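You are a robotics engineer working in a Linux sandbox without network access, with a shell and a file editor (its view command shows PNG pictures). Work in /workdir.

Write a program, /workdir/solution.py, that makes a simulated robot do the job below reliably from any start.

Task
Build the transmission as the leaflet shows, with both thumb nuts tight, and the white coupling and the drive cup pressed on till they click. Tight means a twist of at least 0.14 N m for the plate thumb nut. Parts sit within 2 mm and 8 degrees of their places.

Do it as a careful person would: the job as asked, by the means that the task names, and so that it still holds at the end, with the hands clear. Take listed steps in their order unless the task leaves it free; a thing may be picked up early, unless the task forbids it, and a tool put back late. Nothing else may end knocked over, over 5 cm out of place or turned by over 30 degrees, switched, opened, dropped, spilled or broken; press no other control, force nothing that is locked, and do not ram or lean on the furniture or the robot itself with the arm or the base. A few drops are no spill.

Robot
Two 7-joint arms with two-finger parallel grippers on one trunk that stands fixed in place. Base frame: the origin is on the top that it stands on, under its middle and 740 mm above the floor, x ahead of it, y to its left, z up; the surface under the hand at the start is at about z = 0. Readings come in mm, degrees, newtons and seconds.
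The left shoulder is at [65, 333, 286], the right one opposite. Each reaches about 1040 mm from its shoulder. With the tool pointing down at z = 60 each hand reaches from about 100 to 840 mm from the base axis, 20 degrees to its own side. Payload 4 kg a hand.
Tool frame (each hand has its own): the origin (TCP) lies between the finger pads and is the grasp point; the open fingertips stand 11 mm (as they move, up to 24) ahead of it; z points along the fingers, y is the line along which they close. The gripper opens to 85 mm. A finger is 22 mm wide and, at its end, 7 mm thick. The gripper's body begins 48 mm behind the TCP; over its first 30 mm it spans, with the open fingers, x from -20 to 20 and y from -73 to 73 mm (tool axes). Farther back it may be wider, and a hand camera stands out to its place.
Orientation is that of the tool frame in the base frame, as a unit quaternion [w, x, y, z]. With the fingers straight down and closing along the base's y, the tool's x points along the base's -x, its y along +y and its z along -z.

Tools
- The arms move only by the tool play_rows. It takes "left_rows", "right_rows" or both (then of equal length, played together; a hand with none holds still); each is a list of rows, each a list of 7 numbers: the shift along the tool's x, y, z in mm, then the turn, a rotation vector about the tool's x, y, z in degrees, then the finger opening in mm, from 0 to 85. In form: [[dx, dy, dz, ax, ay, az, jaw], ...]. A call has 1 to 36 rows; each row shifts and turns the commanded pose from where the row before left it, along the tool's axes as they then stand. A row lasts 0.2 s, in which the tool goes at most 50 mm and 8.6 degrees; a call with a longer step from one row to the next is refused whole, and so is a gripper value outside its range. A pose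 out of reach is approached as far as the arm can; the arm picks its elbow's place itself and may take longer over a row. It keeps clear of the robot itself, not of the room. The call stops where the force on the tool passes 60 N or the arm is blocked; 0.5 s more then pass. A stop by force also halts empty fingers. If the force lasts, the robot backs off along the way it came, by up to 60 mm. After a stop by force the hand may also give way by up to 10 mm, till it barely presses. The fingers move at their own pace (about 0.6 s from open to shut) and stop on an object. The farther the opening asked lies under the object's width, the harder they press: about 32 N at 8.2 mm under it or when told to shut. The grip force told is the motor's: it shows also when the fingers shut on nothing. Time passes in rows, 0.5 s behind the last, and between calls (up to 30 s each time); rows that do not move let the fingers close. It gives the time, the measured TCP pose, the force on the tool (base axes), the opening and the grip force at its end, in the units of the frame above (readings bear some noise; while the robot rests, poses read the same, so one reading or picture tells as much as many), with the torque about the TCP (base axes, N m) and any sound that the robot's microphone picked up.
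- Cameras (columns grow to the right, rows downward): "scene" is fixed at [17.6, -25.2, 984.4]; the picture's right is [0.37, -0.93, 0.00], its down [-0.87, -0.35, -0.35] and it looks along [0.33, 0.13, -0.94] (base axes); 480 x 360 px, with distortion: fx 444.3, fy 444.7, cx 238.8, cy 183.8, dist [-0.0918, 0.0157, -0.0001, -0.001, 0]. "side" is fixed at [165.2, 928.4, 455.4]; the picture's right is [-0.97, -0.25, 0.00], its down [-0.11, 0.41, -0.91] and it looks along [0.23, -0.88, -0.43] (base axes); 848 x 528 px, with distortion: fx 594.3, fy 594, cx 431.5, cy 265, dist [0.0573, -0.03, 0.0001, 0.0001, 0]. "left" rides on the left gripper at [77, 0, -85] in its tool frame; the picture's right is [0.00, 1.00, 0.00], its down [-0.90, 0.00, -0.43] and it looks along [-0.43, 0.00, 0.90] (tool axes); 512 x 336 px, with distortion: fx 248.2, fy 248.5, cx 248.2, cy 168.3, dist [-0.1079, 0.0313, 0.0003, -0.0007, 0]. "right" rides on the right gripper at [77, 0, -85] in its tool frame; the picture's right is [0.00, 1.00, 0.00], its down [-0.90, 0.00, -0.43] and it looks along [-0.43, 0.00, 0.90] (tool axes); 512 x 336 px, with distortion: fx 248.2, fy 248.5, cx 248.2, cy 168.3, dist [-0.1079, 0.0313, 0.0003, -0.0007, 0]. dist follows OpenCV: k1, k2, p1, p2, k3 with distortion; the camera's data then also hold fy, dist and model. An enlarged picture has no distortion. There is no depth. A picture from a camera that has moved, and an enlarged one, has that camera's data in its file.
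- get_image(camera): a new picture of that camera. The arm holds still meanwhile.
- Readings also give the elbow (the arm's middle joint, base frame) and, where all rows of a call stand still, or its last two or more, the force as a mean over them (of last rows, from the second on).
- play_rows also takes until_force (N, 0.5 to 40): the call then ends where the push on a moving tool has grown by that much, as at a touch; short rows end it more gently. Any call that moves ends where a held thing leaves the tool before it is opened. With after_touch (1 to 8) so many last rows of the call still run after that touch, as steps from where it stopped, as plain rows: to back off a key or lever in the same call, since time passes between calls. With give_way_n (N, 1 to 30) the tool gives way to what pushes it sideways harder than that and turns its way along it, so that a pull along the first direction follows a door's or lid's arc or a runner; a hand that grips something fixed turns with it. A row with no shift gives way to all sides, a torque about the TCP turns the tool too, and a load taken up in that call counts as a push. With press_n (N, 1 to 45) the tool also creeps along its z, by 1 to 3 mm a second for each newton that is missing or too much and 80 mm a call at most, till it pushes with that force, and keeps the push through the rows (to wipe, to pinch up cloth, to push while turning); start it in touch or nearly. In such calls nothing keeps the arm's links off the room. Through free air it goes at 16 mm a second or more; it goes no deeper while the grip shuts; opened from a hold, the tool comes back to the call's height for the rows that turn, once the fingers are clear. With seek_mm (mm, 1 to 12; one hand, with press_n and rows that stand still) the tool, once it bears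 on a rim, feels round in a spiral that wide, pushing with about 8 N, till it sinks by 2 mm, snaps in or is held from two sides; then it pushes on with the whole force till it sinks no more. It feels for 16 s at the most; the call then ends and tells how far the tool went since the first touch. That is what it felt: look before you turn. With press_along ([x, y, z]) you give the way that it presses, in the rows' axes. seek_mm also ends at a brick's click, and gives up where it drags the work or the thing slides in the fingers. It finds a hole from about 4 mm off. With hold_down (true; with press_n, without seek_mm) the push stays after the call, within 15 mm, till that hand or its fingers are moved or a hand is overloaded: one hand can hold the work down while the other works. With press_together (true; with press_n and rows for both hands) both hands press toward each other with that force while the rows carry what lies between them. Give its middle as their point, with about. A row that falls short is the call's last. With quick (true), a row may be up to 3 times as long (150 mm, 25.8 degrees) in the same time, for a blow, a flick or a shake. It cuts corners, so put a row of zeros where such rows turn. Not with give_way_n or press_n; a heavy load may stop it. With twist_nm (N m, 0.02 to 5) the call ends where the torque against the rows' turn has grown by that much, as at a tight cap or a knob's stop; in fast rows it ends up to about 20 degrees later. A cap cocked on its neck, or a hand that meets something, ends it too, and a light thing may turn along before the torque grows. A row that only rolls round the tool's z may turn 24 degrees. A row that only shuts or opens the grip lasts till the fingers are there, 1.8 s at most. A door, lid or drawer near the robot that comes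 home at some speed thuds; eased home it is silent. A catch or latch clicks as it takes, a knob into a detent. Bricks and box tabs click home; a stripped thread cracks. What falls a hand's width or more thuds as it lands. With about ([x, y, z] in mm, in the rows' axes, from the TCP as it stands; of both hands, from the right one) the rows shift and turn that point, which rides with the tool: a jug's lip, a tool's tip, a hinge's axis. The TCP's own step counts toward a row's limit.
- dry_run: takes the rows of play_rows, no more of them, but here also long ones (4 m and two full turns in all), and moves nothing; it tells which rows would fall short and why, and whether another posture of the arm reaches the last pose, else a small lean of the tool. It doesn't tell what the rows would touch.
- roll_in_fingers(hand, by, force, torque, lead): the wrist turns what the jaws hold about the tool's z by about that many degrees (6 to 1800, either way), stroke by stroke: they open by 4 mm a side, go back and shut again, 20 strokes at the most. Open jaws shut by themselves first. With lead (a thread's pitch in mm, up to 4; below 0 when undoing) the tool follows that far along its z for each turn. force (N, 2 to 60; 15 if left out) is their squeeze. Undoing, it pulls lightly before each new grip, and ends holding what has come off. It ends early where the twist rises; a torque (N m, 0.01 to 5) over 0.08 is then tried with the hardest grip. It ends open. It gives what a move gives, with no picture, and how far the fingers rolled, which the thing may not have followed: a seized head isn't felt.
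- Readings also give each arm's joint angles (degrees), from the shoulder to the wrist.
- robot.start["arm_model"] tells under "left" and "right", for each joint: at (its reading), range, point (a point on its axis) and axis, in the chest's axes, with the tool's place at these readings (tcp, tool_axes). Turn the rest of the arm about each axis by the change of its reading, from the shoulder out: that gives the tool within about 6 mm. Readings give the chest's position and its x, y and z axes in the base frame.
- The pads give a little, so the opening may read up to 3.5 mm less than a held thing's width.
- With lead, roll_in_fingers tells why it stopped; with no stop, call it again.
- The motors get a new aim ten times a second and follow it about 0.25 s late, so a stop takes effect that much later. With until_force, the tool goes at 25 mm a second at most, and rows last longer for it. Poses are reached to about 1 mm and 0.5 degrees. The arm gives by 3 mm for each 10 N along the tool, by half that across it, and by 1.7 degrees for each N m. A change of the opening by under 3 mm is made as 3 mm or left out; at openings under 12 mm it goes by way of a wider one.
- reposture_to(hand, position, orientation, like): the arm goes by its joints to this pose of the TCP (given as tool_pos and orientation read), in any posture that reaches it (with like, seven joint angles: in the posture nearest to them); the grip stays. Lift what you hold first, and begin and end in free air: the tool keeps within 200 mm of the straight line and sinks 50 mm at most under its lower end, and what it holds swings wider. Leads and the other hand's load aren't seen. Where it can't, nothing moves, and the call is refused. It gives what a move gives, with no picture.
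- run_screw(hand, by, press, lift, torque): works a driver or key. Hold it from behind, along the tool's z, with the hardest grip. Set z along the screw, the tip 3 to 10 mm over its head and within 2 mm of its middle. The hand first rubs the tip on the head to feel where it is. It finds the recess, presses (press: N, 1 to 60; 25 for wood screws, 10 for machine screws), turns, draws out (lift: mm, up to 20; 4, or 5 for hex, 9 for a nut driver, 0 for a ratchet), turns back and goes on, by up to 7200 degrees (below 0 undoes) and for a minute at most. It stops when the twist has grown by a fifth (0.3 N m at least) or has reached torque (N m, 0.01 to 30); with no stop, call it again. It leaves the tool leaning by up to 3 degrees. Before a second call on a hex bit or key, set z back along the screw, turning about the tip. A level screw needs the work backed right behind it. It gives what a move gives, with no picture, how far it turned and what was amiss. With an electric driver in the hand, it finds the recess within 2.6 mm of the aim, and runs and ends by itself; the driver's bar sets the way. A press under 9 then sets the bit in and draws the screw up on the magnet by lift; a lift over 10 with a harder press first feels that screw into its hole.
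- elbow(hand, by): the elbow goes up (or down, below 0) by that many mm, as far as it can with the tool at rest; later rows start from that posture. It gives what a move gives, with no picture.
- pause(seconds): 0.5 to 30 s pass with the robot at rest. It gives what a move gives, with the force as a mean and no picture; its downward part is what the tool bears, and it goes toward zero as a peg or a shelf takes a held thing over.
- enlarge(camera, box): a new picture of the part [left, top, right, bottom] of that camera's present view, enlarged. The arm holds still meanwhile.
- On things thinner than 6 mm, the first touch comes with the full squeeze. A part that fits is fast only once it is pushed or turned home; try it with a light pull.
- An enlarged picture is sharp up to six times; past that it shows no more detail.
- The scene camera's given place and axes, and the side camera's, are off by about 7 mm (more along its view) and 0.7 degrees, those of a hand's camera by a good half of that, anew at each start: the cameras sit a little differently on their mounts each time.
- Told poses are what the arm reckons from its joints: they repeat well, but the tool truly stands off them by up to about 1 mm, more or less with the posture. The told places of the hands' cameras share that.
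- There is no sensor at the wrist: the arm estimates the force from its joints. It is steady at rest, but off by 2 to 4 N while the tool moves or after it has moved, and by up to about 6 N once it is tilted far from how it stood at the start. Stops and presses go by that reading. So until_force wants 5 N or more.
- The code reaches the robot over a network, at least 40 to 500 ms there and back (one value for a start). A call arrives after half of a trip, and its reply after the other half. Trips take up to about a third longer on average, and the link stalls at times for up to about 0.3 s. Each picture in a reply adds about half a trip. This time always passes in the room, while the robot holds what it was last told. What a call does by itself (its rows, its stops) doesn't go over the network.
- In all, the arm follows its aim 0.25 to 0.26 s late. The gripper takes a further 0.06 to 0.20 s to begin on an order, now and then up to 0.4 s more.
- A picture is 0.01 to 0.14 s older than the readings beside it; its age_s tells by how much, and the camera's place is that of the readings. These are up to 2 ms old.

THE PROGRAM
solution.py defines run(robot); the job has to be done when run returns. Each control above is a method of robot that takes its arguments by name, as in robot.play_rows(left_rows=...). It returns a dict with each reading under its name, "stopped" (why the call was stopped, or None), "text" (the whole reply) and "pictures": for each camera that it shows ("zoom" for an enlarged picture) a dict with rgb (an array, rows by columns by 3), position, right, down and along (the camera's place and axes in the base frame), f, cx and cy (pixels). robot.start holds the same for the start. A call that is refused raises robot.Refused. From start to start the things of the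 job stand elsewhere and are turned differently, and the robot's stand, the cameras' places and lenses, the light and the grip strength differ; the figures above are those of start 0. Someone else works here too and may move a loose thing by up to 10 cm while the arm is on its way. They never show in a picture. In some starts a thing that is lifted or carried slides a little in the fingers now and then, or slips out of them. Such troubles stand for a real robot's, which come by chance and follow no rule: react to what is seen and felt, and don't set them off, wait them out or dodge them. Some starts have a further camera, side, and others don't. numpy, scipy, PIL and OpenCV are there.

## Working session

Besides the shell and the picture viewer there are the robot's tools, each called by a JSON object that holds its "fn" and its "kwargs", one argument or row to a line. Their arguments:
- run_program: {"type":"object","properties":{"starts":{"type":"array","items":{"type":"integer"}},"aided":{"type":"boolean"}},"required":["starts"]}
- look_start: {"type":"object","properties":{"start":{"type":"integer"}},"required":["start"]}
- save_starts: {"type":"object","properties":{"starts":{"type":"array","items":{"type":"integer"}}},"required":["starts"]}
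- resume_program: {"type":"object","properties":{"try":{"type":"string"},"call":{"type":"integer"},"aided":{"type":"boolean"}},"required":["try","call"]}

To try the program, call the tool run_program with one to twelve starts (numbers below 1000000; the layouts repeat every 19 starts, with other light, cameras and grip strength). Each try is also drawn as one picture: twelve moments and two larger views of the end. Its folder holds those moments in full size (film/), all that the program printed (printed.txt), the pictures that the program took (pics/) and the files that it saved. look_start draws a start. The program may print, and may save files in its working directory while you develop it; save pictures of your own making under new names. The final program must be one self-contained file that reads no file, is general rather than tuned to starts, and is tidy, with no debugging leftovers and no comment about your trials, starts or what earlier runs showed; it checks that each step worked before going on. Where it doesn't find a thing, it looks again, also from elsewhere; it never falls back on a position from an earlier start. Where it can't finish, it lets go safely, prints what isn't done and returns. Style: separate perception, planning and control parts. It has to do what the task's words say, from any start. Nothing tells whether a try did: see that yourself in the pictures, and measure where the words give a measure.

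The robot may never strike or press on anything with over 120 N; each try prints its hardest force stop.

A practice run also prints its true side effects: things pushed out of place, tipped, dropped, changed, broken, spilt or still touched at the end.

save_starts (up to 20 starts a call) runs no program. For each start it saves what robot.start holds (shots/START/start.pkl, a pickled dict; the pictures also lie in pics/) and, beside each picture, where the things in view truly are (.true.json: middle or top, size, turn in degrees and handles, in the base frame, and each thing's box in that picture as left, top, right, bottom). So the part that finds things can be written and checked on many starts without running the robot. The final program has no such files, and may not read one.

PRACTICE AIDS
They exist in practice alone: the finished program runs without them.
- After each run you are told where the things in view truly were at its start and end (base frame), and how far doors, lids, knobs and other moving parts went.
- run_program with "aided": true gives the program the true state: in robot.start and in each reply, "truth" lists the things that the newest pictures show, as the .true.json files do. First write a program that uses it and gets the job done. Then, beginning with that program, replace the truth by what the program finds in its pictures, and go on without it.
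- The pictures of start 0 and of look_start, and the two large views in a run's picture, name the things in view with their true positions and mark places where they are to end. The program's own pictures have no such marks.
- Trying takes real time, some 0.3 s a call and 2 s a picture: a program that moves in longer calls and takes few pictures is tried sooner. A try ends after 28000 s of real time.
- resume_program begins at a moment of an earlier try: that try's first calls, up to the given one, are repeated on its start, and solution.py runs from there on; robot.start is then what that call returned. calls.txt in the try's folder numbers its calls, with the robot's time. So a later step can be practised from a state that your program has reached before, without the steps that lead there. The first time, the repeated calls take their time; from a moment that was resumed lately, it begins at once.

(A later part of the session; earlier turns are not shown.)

```bash
cd /workdir; cat dev/t_debug.py dev/mk.py dev/common.py dev/show.py; ls runs
```

```text
# ---- development harness ----
import pickle, time, sys, os, base64, zlib
np.set_printoptions(precision=2, suppress=True, linewidth=200)
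DBG = dict(n=0, calls=0, link=None, log=[])
def _t(): return DBG['link'].readings.get('t', 0) if DBG['link'] else 0
def say(*a): print(f'[{DBG["calls"]} t{_t():.0f}]', *a, flush=True)
def _p(T): return f'{T[:3,3]} lean {lean(T):.1f} hd {heading(T):.1f}'
_call = Link.call
def call(self, control, **a):
    DBG['link'] = self; DBG['calls'] += 1
    try: r = _call(self, control, **a)
    except Trouble as e:
        say('REFUSED', e); raise
    h = a.get('hand') or a.get('camera') or ('left' if 'left_rows' in a else 'right')
    if control != 'enlarge':
        o = {k: v for k, v in a.items() if k not in ('left_rows', 'right_rows', 'hand', 'like', 'orientation', 'position', 'press_along')}
        rows = a.get(h + '_rows')
        extra = {k: v for k, v in r.items() if not k.startswith(('left', 'right', 'chest')) and k not in ('t', 'text', 'pictures', 'truth', 'arm_model') and v is not None}
        DBG['log'].append(f"{DBG['calls']} t{_t():.1f} {control} {h} {np.sum(rows,0)[:6] if rows else ''} {rows[0][6] if rows else ''} {o} -> {np.array(r[h+'_tool_pos'])} F{np.array(r[h+'_ft_force'])} M{np.array(r[h+'_ft_torque'])} w{r[h+'_grip_width']} {extra}")
    return r
Link.call = call
def _tr(name, p):
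    T = DBG['link'].readings.get('truth') or []
    c = [t for t in T if 'centre' in t and np.linalg.norm(np.array(t['centre']) - p) < 12]
    return ' '.join(f"truth[{t['name']} d{p - np.array(t['centre'])} tilt{t.get('tilt')}]" for t in c)
def _keep(v): return dict(mount=v.camera.mount, jpg=cv2.imencode('.png', v.rgb)[1], f=v.focal, centre=v.centre, told=v.told, corr=v.camera.correction, wood=v.camera.wood, blockers=v.blockers)
def _save(tag, views, items, args=None):
    DBG['n'] += 1; ims = []
    for v in views[:4]:
        im = v.rgb.copy()
        for sh, pose, col, hid in items:
            if pose is None: continue
            p, _, _ = v.outline(sh, pose, hid)
            for x, y in v.project(p): im[int(round(y)), int(round(x))] = col
        ims.append(cv2.resize(im, (512, 336)))
    cv2.imwrite(f'd{DBG["n"]:03d}_{tag}.jpg', np.hstack(ims)[..., ::-1], [cv2.IMWRITE_JPEG_QUALITY, 92])
    if args is not None: pickle.dump(dict(views=[_keep(v) for v in views], args=args), open(f'd{DBG["n"]:03d}_{tag}.pkl', 'wb'))
    return f'd{DBG["n"]:03d}'
def _plain(o):
    if isinstance(o, Part): return ('part', o.kind.name, o.pose, o.score)
    if isinstance(o, Solid): return ('solid', o.shape.boxes, o.shape.cylinders, o.pose)
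    if isinstance(o, Scene): return ('scene', {k: _plain(v) for k, v in o.__dict__.items()})
    if isinstance(o, Slot): return ('slot', o.name, {k: v for k, v in o.__dict__.items() if k not in ('kind', 'host')})
    if isinstance(o, Kind): return ('kind', o.name)
    if isinstance(o, list): return [_plain(x) for x in o]
    return o
def _unplain(o):
    K = {k.name: k for k in (*ROUND_KINDS, PLATE, BASE)}
    if isinstance(o, list): return [_unplain(x) for x in o]
    if not (isinstance(o, tuple) and isinstance(o[0], str)): return o
    if o[0] == 'part': return part_at(K[o[1]], o[2], o[3])
    if o[0] == 'solid': return Solid(Shape(boxes=o[1], cylinders=o[2]), o[3])
    if o[0] == 'scene': return Scene(**{k: _unplain(v) for k, v in o[1].items()})
    if o[0] == 'slot':
        s = [s for s in leaflet_steps() if s.name == o[1]][0]
        for k in o[2]:
            if k not in ('x', 'z', 'mouth'): setattr(s, k, o[2][k])
        return s
    if o[0] == 'kind': return K[o[1]]
_keep0 = _keep
def _keep(v): d = _keep0(v); d['blockers'] = _plain(list(d['blockers'])); return d
G, M = (0, 255, 0), (255, 0, 255)
def wrap(name):
    def deco(after):
        f = globals()[name]
        def g(*a, **k):
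            t0 = time.process_time(); before = _plain([x for x in a if not (isinstance(x, list) and x and isinstance(x[0], View)) and not callable(x) and not isinstance(x, Camera)])
            r = f(*a, **k); after(r, before, f'{time.process_time()-t0:.1f}s', *a); return r
        globals()[name] = g
    return deco
@wrap('find_again')
def _(r, b, dt, part, views, scene):
    say('  again', part.kind.name, _save('again', views, [(part.shape, r and r.pose, G, ())], b), dt, r and f'{_p(r.pose)} moved {r.middle - part.middle} s{r.score:.2f} {_tr(0, r.middle)}')
@wrap('find_base_again')
def _(r, b, dt, views, scene):
    say('  base', _save('base', views, [(BASE.shape, r, G, ())], b), dt, None if r is None else f'{_p(r)} moved {(r - scene.base)[:3,3]}')
@wrap('find_seat')
def _(r, b, dt, slot, views, scene):
    say('  seat', _save('seat', views[-1:], [(BASE.shape, r @ inverse(slot.pose(np.eye(4))), G, ())]) if len(views) > 2 else '', _p(r), 'vs base', (r - slot.pose(scene.base))[:3, 3])
@wrap('find_in_hand')
def _(r, b, dt, kind, expected, tool, views, *more):
    d = inverse(tool) @ r.pose; e = inverse(tool) @ expected
    say('  hand', _save('hand', views, [(kind.shape, expected, M, ()), (kind.shape, r.pose, G, ())], b), dt, 'foot', d[:3, 3], 'change', (d - e)[:3, 3], untwist(d @ inverse(e))[3:], f's{r.score:.2f}')
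@wrap('find_in_slot')
def _(r, b, dt, slot, views, scene):
    say('  slot', _save('slot', views, [(slot.kind.shape, r.pose, G, ())], b), dt, 'off', (inverse(slot.pose(scene.base)) @ r.pose)[:3, 3], f'lean {lean(r.pose):.1f} s{r.score:.2f} {_tr(0, r.middle)}')
@wrap('plan_transfer')
def _(r, b, dt, scene, slot, *more):
    say('PLAN', slot.name, dt, r.hand, 'from', r.part.middle, f'lean {lean(r.part.pose):.0f} tilt {r.grip.tilt} w {r.grip.width} open {r.pick.opening} cost {r.cost:.1f}', '' if r.slot else 'RELAY')
@wrap('calibrate')
def _(r, b, dt, camera, views, *more):
    say('  cal', _save('cal', views, [(BASE.shape, r, G, ())]), len(views), _p(r), untwist(camera.correction), 'mount', camera.mount[:3,3], 'bias', camera.bias)
@wrap('read_clutter')
def _(r, b, dt, scene, views):
    say('  scene', f'{scene.right} {scene.left} {scene.far}', [(p.kind.name, p.middle.round().tolist(), round(lean(p.pose)), round(float(p.score), 2)) for p in scene.loose])
    if not os.path.exists('survey.pk'): pickle.dump(dict(views=[_keep(v) for v in views], args=b), open('survey.pk', 'wb'))
_step = Job.step
def step(self, slot):
    c = self.crew
    st = dict(scene=_plain(self.scene), busy=c.busy, calls=DBG['calls'], start={k: v for k, v in DBG['start'].items() if k in ('arm_model', 'chest position')},
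              arms={h: dict(corr=a.camera.correction, wood=a.camera.wood, pairs=a.camera.pairs, lens={k: v for k, v in a.camera.lens.items() if k != 'rgb'}, jaw=a.jaw) for h, a in c.arms.items()})
    pickle.dump(st, open(f'state{DBG["calls"]:04d}.pkl', 'wb'))
    return _step(self, slot)
Job.step = step
_run = run
def run(robot):
    try:
        DBG['start'] = robot.start
        if STATE:
            st = pickle.loads(zlib.decompress(base64.b64decode(STATE))); DBG['calls'] = st['calls']
            robot.start.update(st['start'])
            robot.start['pictures'] = {h: dict(a['lens'], rgb=np.zeros((336, 512, 3), np.uint8)) for h, a in st['arms'].items()}
            job = Job(robot); job.scene.__dict__.update(_unplain(st['scene']).__dict__); job.crew.busy = st['busy']; DBG['link'] = job.crew.link
            for h, a in job.crew.arms.items():
                d = st['arms'][h]; a.camera.correction, a.camera.wood, a.camera.pairs, a.jaw = d['corr'], d['wood'], d['pairs'][:-1], d['jaw']
                T, C = d['pairs'][-1]; a.camera.learn(dict(right=C[:3,0], down=C[:3,1], along=C[:3,2], position=C[:3,3]), T); a.arrive()
            job.build()
        else: _run(robot)
    finally:
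        open('log.txt', 'w').write('\n'.join(DBG['log']) + '\n')
import sys, glob, zlib, base64
src='\n\n'.join(open(f).read().strip('\n')+'\n' for f in sorted(glob.glob('/workdir/src/*.py')))
if len(sys.argv)>1 and sys.argv[1]=='final': open('/workdir/solution.py','w').write(src); sys.exit()
st=''; extra=''
for a in sys.argv[1:]:
    if a.endswith('.pkl'): st=base64.b64encode(zlib.compress(open(a,'rb').read())).decode()
    elif a.endswith('.py'): extra+=open(a).read()
open('/workdir/solution.py','w').write(src+f'\nSTATE={st!r}\n'+open('/workdir/dev/t_debug.py').read()+extra)
import sys, pickle, glob, os, time
sys.path.insert(0,'/workdir/dev')
from mont import mont
_src=''.join(open(f).read() for f in sorted(glob.glob('/workdir/src/*.py')))
open('/tmp/sol_all.py','w').write(_src)
sys.path.insert(0,'/tmp')
from sol_all import *
import sol_all
np.set_printoptions(precision=2,suppress=True,linewidth=160)
class FakeRobot:
    class Refused(Exception): pass
    def __init__(s,start): s.start=start
def load(s):
    f=sorted(glob.glob(f'/workdir/runs/*_start{s}/survey.pkl'))[-1]
    return pickle.load(open(f,'rb'))
class Cam:
    def __init__(s,c=np.eye(4),wood=None): s.correction=c; s.wood=wood
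def mkview(d,cam=None):
    v=View(d,cam or Cam(),[Solid(finger_shape(min(d['w'],85)),d['tool'])]); v.hand=d['hand']; return v
def draw(v,items,im=None,sc=1):
    im=v.rgb.copy() if im is None else im
    if sc!=1: im=cv2.resize(im,None,fx=sc,fy=sc,interpolation=cv2.INTER_CUBIC)
    for sh,pose,col in items:
        p,_,_=v.outline(sh,pose)
        for x,y in (v.project(p)+.5)*sc-.5: 
            im[int(round(y)),int(round(x))]=col
    return im
STARTS=[0,1,21,22,23,5,25,26,27,28,29,11,31,32,33,34,35,36,37]
def truth(o,name): return [t for t in o['truth'] if t['name']==name]
NAMES={'sealed bearing':BEARING,'small gear':SMALL_GEAR,'idler gear':IDLER_GEAR,'large gear':LARGE_GEAR,'pillar sleeve':SLEEVE,'plate thumb nut':NUT,'motor coupling':COUPLING}
def survey_views(s,o=None,cal=True):
    o=o or load(s); C=pickle.load(open('/workdir/dev/corr.pkl','rb'))
    cams={h:Cam(C[s,h] if cal else np.eye(4)) for h in ('left','right')}
    V=[mkview(d,cams[d['hand']]) for d in o['survey'] if d['tool'][2,3]<400]
    for h in cams: cams[h].wood=wood_tint([v for v in V if v.hand==h])
    return V
PAL=np.array([(200,170,120),(80,150,160),(220,0,0),(0,0,255),(255,160,0),(200,200,200),(0,0,0),(255,255,255),(255,0,255)],np.uint8)
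def chart_image(ch,solids=(),sc=2):
    im=PAL[ch.shares.argmax(0)]*ch.seen[...,None]
    im=cv2.resize(im,None,fx=sc,fy=sc,interpolation=cv2.INTER_NEAREST).copy()
    for so,col in solids:
        c=so.corners(); p=np.stack([(c[:,1]-ch.cells[0,0,1])/CELL,(c[:,0]-ch.cells[0,0,0])/CELL],1)*sc
        cv2.polylines(im,[cv2.convexHull(p.astype(np.int32))],True,col,1)
    return im[::-1,::-1].copy()
import cv2,numpy as np,sys,glob
# usage: show.py cols files...   (tiles of 512x336)
cols=int(sys.argv[1]); tiles=[]
for a in sys.argv[2:]:
    for f in sorted(glob.glob(a if '.' in a.split('/')[-1] else a+'*.jpg')):
        im=cv2.imread(f)
        parts=[im[:,k:k+512] for k in range(0,im.shape[1],512)] if f.endswith('jpg') and im.shape[0]==336 else [cv2.resize(im,(512,336))]
        for t in parts:
            t=t.copy(); cv2.putText(t,f.split('/')[-1][:14],(4,16),0,.55,(0,255,255),1); tiles.append(t)
while len(tiles)%cols: tiles.append(np.zeros_like(tiles[0]))
cv2.imwrite('/tmp/a.png',np.vstack([np.hstack(tiles[k:k+cols]) for k in range(0,len(tiles),cols)]))
002_start1
003_start0
004_start0
005_start0
006_start0
007_start0
008_start19
009_start0
009_start1
009_start11
009_start5
010_start21
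010_start22
010_start23
010_start25
010_start26
010_start27
010_start28
010_start29
010_start31
010_start32
010_start33
010_start34
011_start35
011_start36
011_start37
012_start0
013_start0
014_start0
014_start21
014_start23
014_start25
```

```bash
cd /workdir; cat runs/014_start23/printed.txt | cut -c1-260 | head -150
```

```text
[58 t83]   cal d001 6 [280.98  26.15  -0.  ] lean 0.0 hd -96.9 [-0.68  1.16  2.96 -0.15  0.11 -0.43] mount [ 76.92  -0.04 -84.4 ] bias [-0.91  0.46  0.01]
[71 t123]   cal d002 6 [282.91  26.46  -0.  ] lean 0.0 hd -97.4 [ 0.26  0.36  3.46 -0.34 -0.17  0.07] mount [ 76.93  -0.03 -84.93] bias [ 0.5   0.83 -0.04]
[71 t123]   scene -568.0 680.0 640.0 [('upper plate', [346.0, -199.0, 19.0], 0, 0.83), ('bearing', [247.0, 326.0, 18.0], 0, 0.76), ('bearing', [195.0, 271.0, 18.0], 0, 0.75), ('bearing', [194.0, 215.0, 18.0], 0, 0.74), ('bearing', [246.0, 214.0, 18.0], 0, 0.74
[71 t123] PLAN lower motor bearing 1.0s right from [246.5  326.39  17.98] lean 0 tilt 0 w 22 open 38 cost 2.3 
[77 t169]   again bearing d003 0.1s [244.18 325.66  14.07] lean 0.0 hd 0.0 moved [-2.33 -0.73 -0.42] s0.79 truth[sealed bearing d[-1.82  0.66 -0.43] tilt0]
[85 t177]   hand d004 0.1s foot [ 0.11 -0.04 25.96] change [-0.16 -0.04 -0.37] [ 0.14 -0.36  0.  ] s0.92
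[89 t184]   base d005 0.2s [281.13  26.28   0.07] lean 0.1 hd -96.9 moved [-1.78 -0.17  0.07]
[89 t184]   seat  [285.76  64.99  20.03] lean 0.1 hd -96.9 vs base [-0.01 -0.03 -0.01]
[93 t187]   hand d006 0.1s foot [ 0.16 -0.06 25.95] change [ 0.05 -0.02 -0.01] [0.11 0.07 0.  ] s0.86
[93 t187]   seat d007 [285.97  64.93  20.15] lean 0.1 hd -97.0 vs base [ 0.19 -0.1   0.11]
   over 2.223102285091091 [0.22 0.07]
[101 t196]   slot d008 0.1s off [-0.43  0.26  0.36] lean 0.8 s0.87 truth[sealed bearing d[-1.94  1.46 -0.1 ] tilt0]
[101 t196] PLAN lower idler bearing 1.7s right from [194.36 214.6   17.66] lean 0 tilt 0 w 22 open 38 cost 0.8 
[106 t202]   again bearing d009 0.1s [192.21 213.39  12.96] lean 0.0 hd 0.0 moved [-2.15 -1.21 -1.19] s0.82 truth[sealed bearing d[-1.78  0.39 -1.54] tilt0]
[114 t210]   hand d010 0.1s foot [ 0.09 -0.09 26.13] change [-0.2  -0.09 -0.39] [ 0.01 -0.42 -0.  ] s0.89
[118 t215]   base d011 0.2s [280.9   26.35  -0.2 ] lean 0.2 hd -97.0 moved [-0.23  0.07 -0.27]
[118 t215]   seat  [282.18  37.3   19.8 ] lean 0.2 hd -97.0 vs base [0.01 0.   0.01]
[122 t218]   hand d012 0.1s foot [ 0.15 -0.07 26.07] change [ 0.06  0.02 -0.06] [0.05 0.15 0.  ] s0.90
[122 t218]   seat d013 [282.17  37.3   19.79] lean 0.2 hd -97.0 vs base [ 0.   -0.01  0.01]
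   over 2.7524959159302433 [ 0.37 -0.45]
t: 238.7
left_tool_pos: [520.9, 328.0, 711.8]
left_orientation: [0.001, 0.866, -0.001, 0.501]
left_ft_force: [-2.3, 0.2, 1.9]
left_mean force: [-2.29, 0.22, 1.86]
left_ft_torque: [-0.3, -0.03, 0.24]
left_grip_width: 85.3
left_grasp_force: 0.0
left_joint angles: [3.1, -10.2, 2.1, 68.4, 1.0, 61.7, -0.7]
left_elbow: [-14.1, 339.0, 700.2]
right_tool_pos: [282.9, 35.8, 48.3]
right_orientation: [0.0, 0.853, 0.522, 0.009]
right_ft_force: [0.8, 0.6, 6.0]
right_mean force: [-0.07, 0.55, 7.5]
right_ft_torque: [0.03, 0.03, -0.06]
right_grip_width: 21.2
right_grasp_force: 42.2
right_joint angles: [56.8, 37.1, -3.0, 110.2, 4.4, 32.0, -0.1]
right_elbow: [203.1, -121.0, 622.0]
right joints allow a turn about the tool's z of: [240.0, -230.0]
the right tool went since the first touch: [-0.6, -0.8, 0.2]
chest position: [0.1, 0.0, 285.9]
chest axes: [[1.0, 0.0, 0.0001], [0.0, 1.0, 0.0], [-0.0001, 0.0, 1.0]]
   over 2.457677178767245
[131 t244]   slot d014 0.1s off [0.34 0.08 1.07] lean 0.4 s0.92 truth[sealed bearing d[-1.8   0.98  0.36] tilt0]
[131 t244] PLAN lower axle bearing 0.9s right from [194.51 270.59  17.8 ] lean 0 tilt 0 w 22 open 38 cost 1.4 
[137 t254]   again bearing d015 0.1s [191.91 269.76  13.35] lean 0.0 hd 0.0 moved [-2.6  -0.83 -0.95] s0.72 truth[sealed bearing d[-2.09  0.76 -1.15] tilt0]
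[145 t263]   hand d016 0.1s foot [ 0.39 -0.05 26.11] change [ 0.28 -0.05 -0.59] [ 0.04 -0.24 -0.  ] s0.91
[149 t268]   base d017 0.1s [281.42  26.11   0.19] lean 0.2 hd -97.0 moved [ 0.52 -0.24  0.39]
[149 t268]   seat  [277.81  -2.65  20.15] lean 0.3 hd -97.0 vs base [ 0.01  0.04 -0.  ]
[153 t270]   hand d018 0.1s foot [ 0.57 -0.05 25.81] change [ 0.19 -0.   -0.29] [ 0.03 -0.02  0.  ] s0.88
[153 t270]   seat d019 [277.8   -2.68  20.15] lean 0.3 hd -97.0 vs base [-0.01  0.01  0.  ]
   over 2.3616280945933 [-0.26 -0.  ]
[161 t280]   slot d020 0.1s off [-0.44 -0.35 -0.32] lean 1.7 s0.78 truth[sealed bearing d[-1.46  0.89 -0.67] tilt0]
[161 t280] PLAN small gear 1.0s right from [154.54  78.07  27.61] lean 0 tilt 0 w 7.5 open 23.5 cost 0.0 
[166 t286]   again small gear d021 0.1s [153.41  76.98  -0.04] lean 0.1 hd -0.0 moved [-1.15 -1.11  0.35] s0.51 truth[small gear d[-1.62 -0.04 -0.04] tilt0]
[174 t295]   hand d022 0.1s foot [ 0.27 -0.11 63.65] change [ 0.13 -0.11 -0.11] [ 0.05 -0.04 -0.  ] s0.46
[178 t299]   base d023 0.1s [281.62  26.12   0.5 ] lean 0.2 hd -97.0 moved [0.2  0.01 0.3 ]
[178 t299]   seat  [286.34  65.01  18.76] lean 0.2 hd -97.0 vs base [ 0.04  0.22 -0.14]
[182 t301]   hand d024 0.1s foot [ 0.32  0.09 63.58] change [ 0.05  0.2  -0.07] [-0.14  0.    0.  ] s0.43
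[182 t301]   seat d025 [286.32  65.07  18.84] lean 0.2 hd -97.0 vs base [ 0.02  0.29 -0.07]
   over -0.49547959086690696 [-0.04  0.1 ]
[190 t311]   slot d026 0.1s off [-0.21 -0.31  0.53] lean 0.3 s0.60 truth[small gear d[-0.99  0.2   1.43] tilt0]
[190 t311] PLAN idler gear 2.1s right from [195.43 419.99  24.03] lean 0 tilt 15 w 7.5 open 23.5 cost 4.0 
[195 t324]   again idler gear d027 0.5s [192.67 419.52   0.28] lean 0.1 hd -0.0 moved [-2.78 -0.47  0.25] s0.37 truth[idler gear d[-2.35  0.52  0.28] tilt0]
[203 t334]   hand d028 0.1s foot [-9.38 -0.21 59.91] change [-0.13 -0.21 -0.3 ] [ 0.06 -0.19  0.03] s0.43
[207 t342]   base d029 0.3s [281.08  26.43   0.31] lean 0.2 hd -97.0 moved [-0.54  0.31 -0.18]
[207 t342]   seat  [282.11  37.28  18.78] lean 0.2 hd -97.0 vs base [-0.24 -0.04  0.14]
[211 t345]   hand d030 0.1s foot [-8.96 -0.18 59.51] change [ 0.43  0.04 -0.4 ] [0.07 0.13 0.04] s0.45
[211 t345]   seat d031 [282.11  37.28  18.78] lean 0.2 hd -97.0 vs base [-0.24 -0.04  0.14]
   over 1.3344012351987615 [0.25 0.06]
[219 t354]   slot d032 0.1s off [ 0.59  0.1  -0.32] lean 0.2 s0.50 truth[idler gear d[-1.55  0.73  0.31] tilt0]
[219 t354] PLAN large gear 1.1s right from [333.26 238.31  35.21] lean 0 tilt 0 w 7.5 open 23.5 cost 0.0 
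[224 t361]   again large gear d033 0.4s [331.03 238.13   7.31] lean 0.1 hd 0.0 moved [-2.27 -0.19  0.1 ] s0.42 truth[large gear d[-2.01  1.12  0.31] tilt0]
[232 t370]   hand d034 0.1s foot [ 0.19 -0.15 64.23] change [-0.19 -0.15 -0.29] [ 0.06 -0.15 -0.  ] s0.47
[236 t376]   base d035 0.1s [280.8   26.21  -0.39] lean 0.2 hd -96.9 moved [-0.28 -0.21 -0.7 ]
[236 t376]   seat  [277.31  -2.24  18.11] lean 0.2 hd -96.9 vs base [0.06 0.33 0.2 ]
[240 t379]   hand d036 0.1s foot [ 0.25 -0.17 64.22] change [ 0.06 -0.02 -0.01] [ 0.04  0.03 -0.  ] s0.49
[240 t379]   seat d037 [277.31  -2.24  18.11] lean 0.2 hd -96.9 vs base [0.06 0.33 0.2 ]
   over 0.39090754519961735 [-0.11 -0.17]
[248 t389]   slot d038 0.1s off [-0.04  0.25  0.43] lean 0.1 s0.50 truth[large gear d[-1.55  0.47  0.33] tilt0]
[248 t389] PLAN sleeve at the motor end 0.6s right from [118.5  124.32  15.42] lean 0 tilt 0 w 15.5 open 31.5 cost 0.1 
[253 t394]   again sleeve d039 0.1s [116.62 123.1    1.42] lean 0.1 hd -0.0 moved [-1.89 -1.24  1.5 ] s0.69 truth[pillar sleeve d[-1.39  0.08  0.92] tilt0]
[261 t403]   hand d040 0.0s foot [ 0.08  0.01 41.37] change [ 0.35  0.01 -0.06] [-0.13  0.15 -0.  ] s0.81
[265 t407]   base d041 0.3s [281.06  26.37  -0.21] lean 0.1 hd -97.0 moved [0.27 0.16 0.18]
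[265 t407]   seat  [290.01  99.87  23.7 ] lean 0.1 hd -97.0 vs base [ 0.    0.01 -0.01]
[269 t410]   hand d042 0.0s foot [ 0.23  0.05 41.3 ] change [ 0.15  0.03 -0.07] [-0.07  0.24  0.  ] s0.73
[269 t410]   seat d043 [290.06  99.85  23.72] lean 0.1 hd -97.0 vs base [ 0.05 -0.01  0.01]
   over 1.0011595858780886 [ 0.47 -0.  ]
[277 t423]   slot d044 0.1s off [-0.38  0.51  1.39] lean 0.8 s0.78 truth[pillar sleeve d[-1.47  0.97  0.6 ] tilt0]
[277 t423] PLAN sleeve at the axle end 5.3s left from [506.73 299.33  15.49] lean 0 tilt -10 w 15.5 open 31.5 cost 4.9 
[284 t441]   again sleeve d045 0.1s [507.61 298.83   0.4 ] lean 0.1 hd 0.0 moved [ 0.91 -0.49  0.41] s0.67 truth[pillar sleeve d[ 0.64  0.83 -0.1 ] tilt0]
[292 t450]   hand d046 0.0s foot [ 2.89  0.24 41.3 ] change [0.04 0.24 0.11] [-0.14  0.2   0.05] s0.80
[297 t458]   base d047 0.3s [283.05  26.61  -0.14] lean 0.2 hd -97.4 moved [1.99 0.23 0.06]
[297 t458]   seat  [273.38 -46.76  23.92] lean 0.2 hd -97.4 vs base [-0.01 -0.01  0.02]
[301 t461]   hand d048 0.0s foot [ 2.97  0.27 41.31] change [0.08 0.03 0.01] [-0.09  0.12  0.03] s0.80
[301 t461]   seat d049 [273.44 -46.88  23.97] lean 0.2 hd -97.4 vs base [ 0.06 -0.14  0.07]
   over 0.30752509752774415 [ 0.18 -0.57]
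[309 t474]   slot d050 0.1s off [ 0.7   0.14 -0.06] lean 0.2 s0.72 truth[pillar sleeve d[ 0.39  0.55 -0.65] tilt0]
[309 t474] PLAN upper plate 0.1s left from [ 345.72 -198.87   19.38] lean 0 tilt 0 w 56 open 72 cost 1.2 
[314 t481]   again upper plate d051 0.1s [ 348.47 -200.02   14.53] lean 0.2 hd -90.1 moved [ 2.77 -1.15 -0.85] s0.83 truth[upper plate d[ 0.49  0.97 -0.47] tilt0]
[322 t489]   hand d052 0.2s foot [ 0.11  0.1  19.53] change [-0.19  0.1  -0.02] [-0.07 -0.12  0.07] s0.85
[326 t494]   base d053 0.3s [283.12  26.42  -0.47] lean 0.2 hd -97.4 moved [ 0.07 -0.18 -0.32]
[326 t494]   seat  [282.95  26.4   54.53] lean 0.2 hd -97.4 vs base [-0.   -0.02 -0.  ]
[330 t497]   hand d054 0.2s foot [ 0.09  0.08 19.55] change [-0.02 -0.03  0.02] [-0.08  0.18 -0.  ] s0.88
[330 t497]   seat d055 [282.95  26.4   54.53] lean 0.2 hd -97.4 vs base [-0.   -0.02 -0.  ]
   over 0.4940083881304389 [ 0.37 -0.03]
[338 t508]   slot d056 0.3s off [-0.09  0.52 -0.4 ] lean 0.7 s0.85 truth[upper plate d[ 0.52  1.45 -0.87] tilt0]
[338 t508] PLAN upper motor bearing 1.4s right from [246.29 214.46  17.69] lean 0 tilt 0 w 22 open 38 cost 2.3 
[344 t524]   again bearing d057 0.1s [244.38 213.95  15.12] lean 0.0 hd -0.0 moved [-1.92 -0.51  0.92] s0.83 truth[sealed bearing d[-1.62  0.95  0.62] tilt0]
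[352 t532]   hand d058 0.1s foot [-0.1  -0.03 27.05] change [-0.19 -0.03  0.1 ] [ 0.01 -0.24 -0.  ] s0.92
[356 t537]   base d059 0.2s [281.64  26.59   0.22] lean 0.2 hd -97.1 moved [-1.48  0.17  0.69]
[356 t537]   seat  [286.28  65.27  59.25] lean 0.2 hd -97.1 vs base [ 0.   -0.01  0.  ]
[360 t540]   hand d060 0.1s foot [ 0.03 -0.04 26.87] change [ 0.12 -0.01 -0.19] [0.02 0.11 0.  ] s0.87
[360 t540]   seat d061 [286.38  65.18  59.22] lean 0.2 hd -97.1 vs base [ 0.11 -0.09 -0.03]
   over 1.2317378828301742 [-0.11  0.2 ]
[368 t549]   slot d062 0.1s off [-0.21  0.03  0.09] lean 1.5 s0.82 truth[sealed bearing d[-1.63  1.56 -0.17] tilt0]
[368 t549] PLAN upper idler bearing 0.8s right from [246.41 270.42  17.81] lean 0 tilt 0 w 22 open 38 cost 0.8 
[373 t555]   again bearing d063 0.1s [244.12 269.81  14.22] lean 0.0 hd 0.0 moved [-2.29 -0.61 -0.08] s0.75 truth[sealed bearing d[-1.88  0.81 -0.28] tilt0]
[381 t564]   hand d064 0.1s foot [-0.1  -0.04 26.94] change [-0.25 -0.04  0.12] [-0.01 -0.2   0.  ] s0.91
[385 t569]   base d065 0.2s [281.61  26.65  -0.08] lean 0.1 hd -97.0 moved [-0.03  0.07 -0.3 ]
[385 t569]   seat  [282.88  37.52  58.92] lean 0.1 hd -97.0 vs base [-0.   -0.01 -0.  ]
[389 t571]   hand d066 0.1s foot [ 0.03 -0.04 26.77] change [ 0.13 -0.   -0.16] [0.  0.2 0. ] s0.89
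[389 t571]   seat d067 [282.9   37.42  58.89] lean 0.1 hd -97.0 vs base [ 0.02 -0.11 -0.04]
   over 1.64939644757672 [0.06 0.  ]
[397 t581]   slot d068 0.1s off [0.35 0.01 0.62] lean 0.6 s0.82 truth[sealed bearing d[-1.13  1.21  0.05] tilt0] truth[upper plate d[-0.13 11.21  4.05] tilt0]
[397 t581] PLAN upper axle bearing 6.1s right from [194.67 326.55  18.01] lean 0 tilt -5 w 22 open 38 cost 4.3 
[402 t594]   again bearing d069 0.1s [191.64 325.68  13.32] lean 0.0 hd -0.0 moved [-3.02 -0.87 -1.19] s0.68 truth[sealed bearing d[-2.36  0.68 -1.18] tilt0]
[410 t602]   hand d070 0.1s foot [ 0.43 -0.   28.19] change [ 0.32 -0.   -0.35] [-0.06 -0.28  0.01] s0.90
[414 t608]   base d071 0.1s [281.92  26.42   0.17] lean 0.1 hd -97.0 moved [ 0.3  -0.24  0.25]
[414 t608]   seat  [278.31  -2.45  59.07] lean 0.1 hd -97.1 vs base [ 0.02 -0.01 -0.06]
[418 t610]   hand d072 0.1s foot [ 0.61  0.01 27.98] change [ 0.19  0.01 -0.21] [-0.03  0.31  0.01] s0.91
[418 t610]   seat d073 [278.31  -2.51  59.11] lean 0.1 hd -97.1 vs base [ 0.02 -0.07 -0.02]
   over 0.980421751631738 [-0.13 -0.17]
[426 t620]   slot d074 0.1s off [ 0.45 -0.81 -0.47] lean 0.6 s0.78 truth[sealed bearing d[-1.54  0.25 -0.85] tilt0]
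[426 t620] PLAN thumb nut at the motor end 0.6s left from [ 234.42 -228.63   14.1 ] lean 0 tilt 0 w 20 open 36 cost 1.7 
[432 t631]   again thumb nut d075 0.1s [ 236.19 -229.1     6.63] lean 0.0 hd -0.0 moved [ 1.77 -0.47 -0.72] s0.56 truth[plate thumb nut d[ 0.19  0.9  -0.62] tilt0]
[440 t640]   hand d076 0.0s foot [-1.67  0.16 30.36] change [-1.33  0.16  0.76] [ 0.01 -1.82 -0.  ] s0.41
[444 t644]   base d077 0.1s [283.53  26.57  -0.04] lean 0.3 hd -97.5 moved [ 1.61  0.15 -0.2 ]
[444 t644]   seat  [292.6   99.43  63.4 ] lean 0.3 hd -97.5 vs base [-0.48 -0.25  0.12]
[448 t646]   hand d078 0.0s foot [-2.37  0.25 31.37] change [-0.71  0.09  1.01] [ 0.02 -0.57  0.  ] s0.54
[448 t646]   seat d079 [292.61  99.49  63.43] lean 0.3 hd -97.5 vs base [-0.47 -0.19  0.15]
   over 2.897289741675081 [-0.57 -0.31]
t: 713.4
left_tool_pos: [292.2, 98.3, 96.1]
left_orientation: [0.014, 0.708, 0.706, 0.01]
left_ft_force: [-0.6, 0.0, -0.1]
left_mean force: [-0.69, 0.13, -0.01]
left_ft_torque: [-0.03, -0.23, 0.08]
left_grip_width: 28.4
```

View /workdir/start0/pics/000_scene.png

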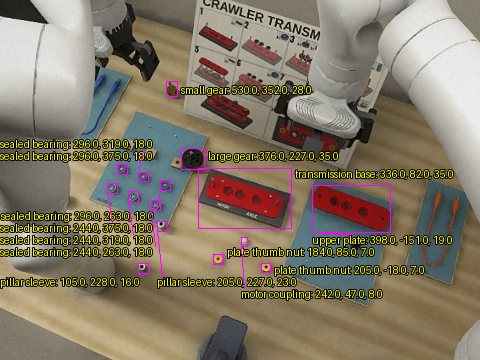

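```bash
cd /workdir; ls runs/014_start23 | head -100 | tr '\n' ' '; ls runs/014_start23/film; ls runs/014_start23/pics | wc -l; du -sh runs; df -h /workdir
```

```text
calls.txt d001_cal.jpg d002_cal.jpg d003_again.jpg d003_again.pkl d004_hand.jpg d004_hand.pkl d005_base.jpg d005_base.pkl d006_hand.jpg d006_hand.pkl d007_seat.jpg d008_slot.jpg d008_slot.pkl d009_again.jpg d009_again.pkl d010_hand.jpg d010_hand.pkl d011_base.jpg d011_base.pkl d012_hand.jpg d012_hand.pkl d013_seat.jpg d014_slot.jpg d014_slot.pkl d015_again.jpg d015_again.pkl d016_hand.jpg d016_hand.pkl d017_base.jpg d017_base.pkl d018_hand.jpg d018_hand.pkl d019_seat.jpg d020_slot.jpg d020_slot.pkl d021_again.jpg d021_again.pkl d022_hand.jpg d022_hand.pkl d023_base.jpg d023_base.pkl d024_hand.jpg d024_hand.pkl d025_seat.jpg d026_slot.jpg d026_slot.pkl d027_again.jpg d027_again.pkl d028_hand.jpg d028_hand.pkl d029_base.jpg d029_base.pkl d030_hand.jpg d030_hand.pkl d031_seat.jpg d032_slot.jpg d032_slot.pkl d033_again.jpg d033_again.pkl d034_hand.jpg d034_hand.pkl d035_base.jpg d035_base.pkl d036_hand.jpg d036_hand.pkl d037_seat.jpg d038_slot.jpg d038_slot.pkl d039_again.jpg d039_again.pkl d040_hand.jpg d040_hand.pkl d041_base.jpg d041_base.pkl d042_hand.jpg d042_hand.pkl d043_seat.jpg d044_slot.jpg d044_slot.pkl d045_again.jpg d045_again.pkl d046_hand.jpg d046_hand.pkl d047_base.jpg d047_base.pkl d048_hand.jpg d048_hand.pkl d049_seat.jpg d050_slot.jpg d050_slot.pkl d051_again.jpg d051_again.pkl d052_hand.jpg d052_hand.pkl d053_base.jpg d053_base.pkl d054_hand.jpg d054_hand.pkl d055_seat.jpg 00_0s.png
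01_30s.png
02_60s.png
03_100s.png
04_170s.png
05_213s.png
06_297s.png
07_369s.png
08_455s.png
09_560s.png
10_825s.png
11_1061s.png
402
1.2G	runs
Filesystem      Size  Used Avail Use% Mounted on
/dev/vda        252G  2.7G   79G   4% /
```

```bash
cd /workdir; grep -v -E "^(left_|right_|chest|t:)" runs/014_start23/printed.txt | cut -c1-260 | sed -n '122,200p'; grep -n -E "roll_in|press_n" runs/014_start23/log.txt | cut -c1-420
```

```text
   over 2.897289741675081 [-0.57 -0.31]
fingers rolled: 990.0
strokes: 6
   over 1.3105811776315335
fingers rolled: 900.0
strokes: 6
   over 0.017766316902608992
fingers rolled: 71.0
strokes: 3
stopped: the twist at the wrist rose to the torque asked for
   over -0.15598441141548847
[459 t816]   slot d080 0.1s off [ 0.1   0.08 -0.57] lean 0.5 s0.72 truth[plate thumb nut d[0.15 0.52 0.47] tilt0]
[459 t816] PLAN thumb nut at the axle end 0.5s left from [ 223.8  -290.59   13.96] lean 0 tilt 0 w 20 open 36 cost 0.0 
[464 t823]   again thumb nut d081 0.1s [ 225.13 -291.16    7.19] lean 0.0 hd 0.0 moved [ 1.33 -0.56 -0.02] s0.53 truth[plate thumb nut d[ 0.13  0.85 -0.06] tilt0]
[472 t831]   hand d082 0.0s foot [-1.44  0.19 30.58] change [-1.27  0.19  0.93] [ 0.   -1.24  0.  ] s0.47
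[476 t837]   base d083 0.1s [283.93  26.54   0.38] lean 0.2 hd -97.7 moved [ 0.4  -0.03  0.42]
[476 t837]   seat  [273.32 -47.02  63.02] lean 0.2 hd -97.7 vs base [-0.6   0.   -0.08]
[480 t839]   hand d084 0.0s foot [-2.24  0.19 31.41] change [-0.81 -0.    0.83] [ 0.01 -0.98  0.  ] s0.54
[480 t839]   seat d085 [273.33 -46.99  63.02] lean 0.2 hd -97.7 vs base [-0.59  0.04 -0.07]
   over 3.2816178031254353 [-0.67 -0.17]
fingers rolled: 980.0
strokes: 6
   over 2.0909074850628926
fingers rolled: 900.0
strokes: 6
   over 0.10118942396230324
fingers rolled: 109.0
strokes: 3
stopped: the twist at the wrist rose to the torque asked for
   over 0.19770135720428783
[491 t1009]   slot d086 0.1s off [ 0.39 -0.18 -0.03] lean 0.5 s0.70 truth[plate thumb nut d[-0.3   0.68  0.81] tilt0]
[491 t1009] PLAN drive cup 0.6s left from [ 266.76 -234.57   17.76] lean 0 tilt 0 w 18 open 34 cost 0.0 
[496 t1015]   again drive cup d087 0.1s [ 268.12 -235.23    7.32] lean 0.1 hd -0.0 moved [ 1.36 -0.68  0.06] s0.63 
[504 t1024]   hand d088 0.0s foot [ 0.65  0.24 33.86] change [-0.25  0.24  0.45] [ 0.04  0.52 -0.  ] s0.77
[508 t1029]   base d089 0.1s [283.91  26.51  -0.44] lean 0.3 hd -97.6 moved [-0.01 -0.03 -0.82]
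[508 t1029]   seat  [279.61  -2.48  65.87] lean 0.3 hd -97.6 vs base [-0.24 -0.03  0.12]
[512 t1031]   hand d090 0.0s foot [ 0.54  0.26 34.03] change [-0.11  0.02  0.17] [ 0.   0.1 -0. ] s0.75
[512 t1031]   seat d091 [279.56  -2.51  65.88] lean 0.3 hd -97.6 vs base [-0.29 -0.06  0.13]
   over 1.7705265769808136 [ 0.67 -0.22]
left joints allow a turn about the tool's z of: [280.0, -190.0]
   over 1.4705265769808165
left joints allow a turn about the tool's z of: [280.0, -200.0]
heard: snap
   over -0.42926829396742505
left joints allow a turn about the tool's z of: [280.0, -200.0]
   over -1.227525601718952
[523 t1045]   slot d092 0.1s off [0.09 0.17 1.12] lean 1.4 s0.82 
[523 t1045] PLAN coupling 1.3s left from [377.62 -34.11   6.66] lean 0 tilt 0 w 16 open 32 cost 0.5 
[528 t1053]   again coupling d093 0.1s [380.66 -34.77  -0.48] lean 0.0 hd 0.0 moved [ 3.04 -0.65 -0.19] s0.69 truth[motor coupling d[ 0.66  1.23 -1.53] tilt0]
Traceback (most recent call last):
  File "solution.py", line 1893, in run
    else: _run(robot)
          ~~~~^^^^^^^
  File "solution.py", line 1772, in run
    job.build()
    ~~~~~~~~~^^
  File "solution.py", line 1765, in build
    self.step(slot)
    ~~~~~~~~~^^^^^^
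  File "solution.py", line 1878, in step
    return _step(self, slot)
  File "solution.py", line 1759, in step
    handling.take()
    ~~~~~~~~~~~~~^^
  File "solution.py", line 1662, in take
    raise Trouble(f"the fingers did not shut on the {self.kind.name}")
<run_path>.Trouble: the fingers did not shut on the coupling
63:125 t238.7 play_rows right [0. 0. 0. 0. 0. 0.] 13.0 {'press_n': 8, 'seek_mm': 3} -> [282.9  35.8  48.3] F[0.8 0.6 6. ] M[ 0.03  0.03 -0.06] w21.2 {'the right tool went since the first touch': [-0.6, -0.8, 0.2]}
279:451 t713.4 roll_in_fingers left   {'by': 1440, 'force': 15, 'torque': 0.2, 'lead': 1.0} -> [292.2  98.3  96.1] F[-0.6  0.  -0.1] M[-0.03 -0.23  0.08] w28.4 {'fingers rolled': 990.0, 'strokes': 6}
280:452 t783.2 roll_in_fingers left   {'by': 1440, 'force': 15, 'torque': 0.2, 'lead': 1.0} -> [292.4  98.5  94.8] F[ 0.2 -1.2 -1.2] M[ 0.21  0.05 -0.05] w28.4 {'fingers rolled': 900.0, 'strokes': 6}
281:453 t806.1 roll_in_fingers left   {'by': 1440, 'force': 15, 'torque': 0.2, 'lead': 1.0} -> [292.5  99.1  94.6] F[-0.1 -0.3 -0.2] M[ 0.05 -0.1  -0.04] w28.4 {'stopped': 'the twist at the wrist rose to the torque asked for', 'fingers rolled': 71.0, 'strokes': 3}
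301:483 t904.5 roll_in_fingers left   {'by': 1440, 'force': 15, 'torque': 0.2, 'lead': 1.0} -> [273.  -47.8  96.5] F[ 0.4 -1.7  1.2] M[ 0.26 -0.11  0.06] w30.2 {'fingers rolled': 980.0, 'strokes': 6}
302:484 t975.4 roll_in_fingers left   {'by': 1440, 'force': 15, 'torque': 0.2, 'lead': 1.0} -> [273.1 -47.9  94.5] F[-0.5 -0.2 -0.7] M[-0.1  -0.34  0.06] w28.4 {'fingers rolled': 900.0, 'strokes': 6}
303:485 t999.4 roll_in_fingers left   {'by': 1440, 'force': 15, 'torque': 0.2, 'lead': 1.0} -> [272.8 -48.   94.6] F[1.2 0.1 0.4] M[0.04 0.07 0.11] w28.4 {'stopped': 'the twist at the wrist rose to the torque asked for', 'fingers rolled': 109.0, 'strokes': 3}
323:515 t1036.7 play_rows left [0. 0. 0. 0. 0. 0.] 9.0 {'press_n': 12} -> [279.7  -4.1 101.4] F[ 0.   0.2 12.3] M[0.07 0.11 0.18] w16.9 {}
324:516 t1037.9 play_rows left [0. 0. 0. 0. 0. 0.] 9.0 {'press_n': 20} -> [280.   -3.9  99.5] F[-0.9  1.9 16.9] M[0.01 0.06 0.13] w16.9 {'heard': 'snap'}
325:517 t1039.1 play_rows left [0. 0. 0. 0. 0. 0.] 9.0 {'press_n': 30} -> [279.8  -4.3  98.7] F[-0.8  4.2 29.2] M[0.13 0.11 0.14] w16.9 {}
```

```bash
cd /workdir; python3 dev/show.py 3 runs/014_start23/d075 runs/014_start23/d076 runs/014_start23/d078 runs/014_start23/d079 runs/014_start23/d080 runs/014_start23/d082 runs/014_start23/d084; ls runs/014_start23 | tail -40 | tr '\n' ' '
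```

```text
d084_hand.pkl d085_seat.jpg d086_slot.jpg d086_slot.pkl d087_again.jpg d087_again.pkl d088_hand.jpg d088_hand.pkl d089_base.jpg d089_base.pkl d090_hand.jpg d090_hand.pkl d091_seat.jpg d092_slot.jpg d092_slot.pkl d093_again.jpg d093_again.pkl film film.png log.txt pics printed.txt solution.py state0071.pkl state0101.pkl state0131.pkl state0161.pkl state0190.pkl state0219.pkl state0248.pkl state0277.pkl state0309.pkl state0338.pkl state0368.pkl state0397.pkl state0426.pkl state0459.pkl state0491.pkl state0523.pkl survey.pk 
```

View /tmp/a.png

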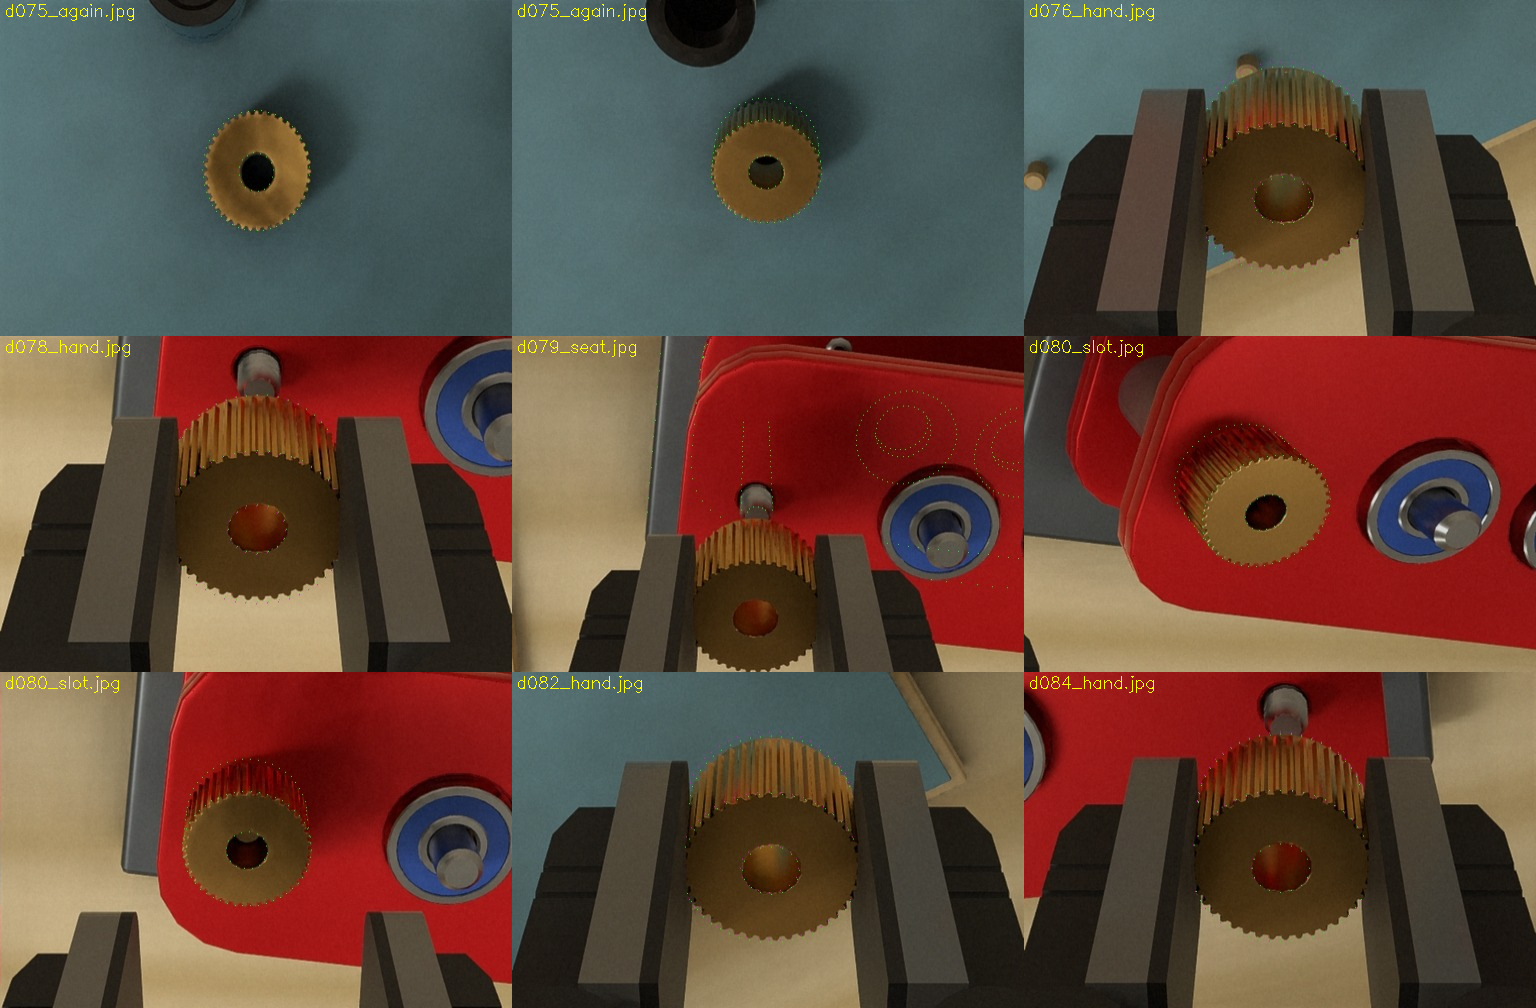

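```bash
cd /workdir; sed -n '448,456p' runs/014_start23/calls.txt | cut -c1-200; cat > solution.py <<'EOF'
import numpy as np
np.set_printoptions(precision=3, suppress=True, linewidth=200)
def run(robot):
    def truth():
        r = robot.get_image(camera="left")
        return [(t['name'][-8:], t.get('centre'), t.get('yaw')) for t in r.get('truth', []) if 'nut' in t['name'] or 'base' in t['name']]
    print(truth())
    for tq in (0.2, 0.2, 0.25, 0.3, 0.3, 0.35, 0.4, 0.5, 0.6, 0.8):
        r = robot.roll_in_fingers(hand="left", by=720, force=15, torque=tq, lead=1.0)
        print(tq, {k: v for k, v in r.items() if not k.startswith(('left', 'right', 'chest')) and k not in ('text', 'pictures', 'truth', 'arm_model') and v is not None}, r['left_ft_torque'], truth())
EOF
```

```text
448 646.8 s enlarge
449 648.0 s play_rows
450 650.0 s play_rows
451 713.4 s roll_in_fingers
452 783.2 s roll_in_fingers
453 806.1 s roll_in_fingers
454 806.9 s play_rows
455 808.0 s play_rows
456 814.9 s reposture_to
```

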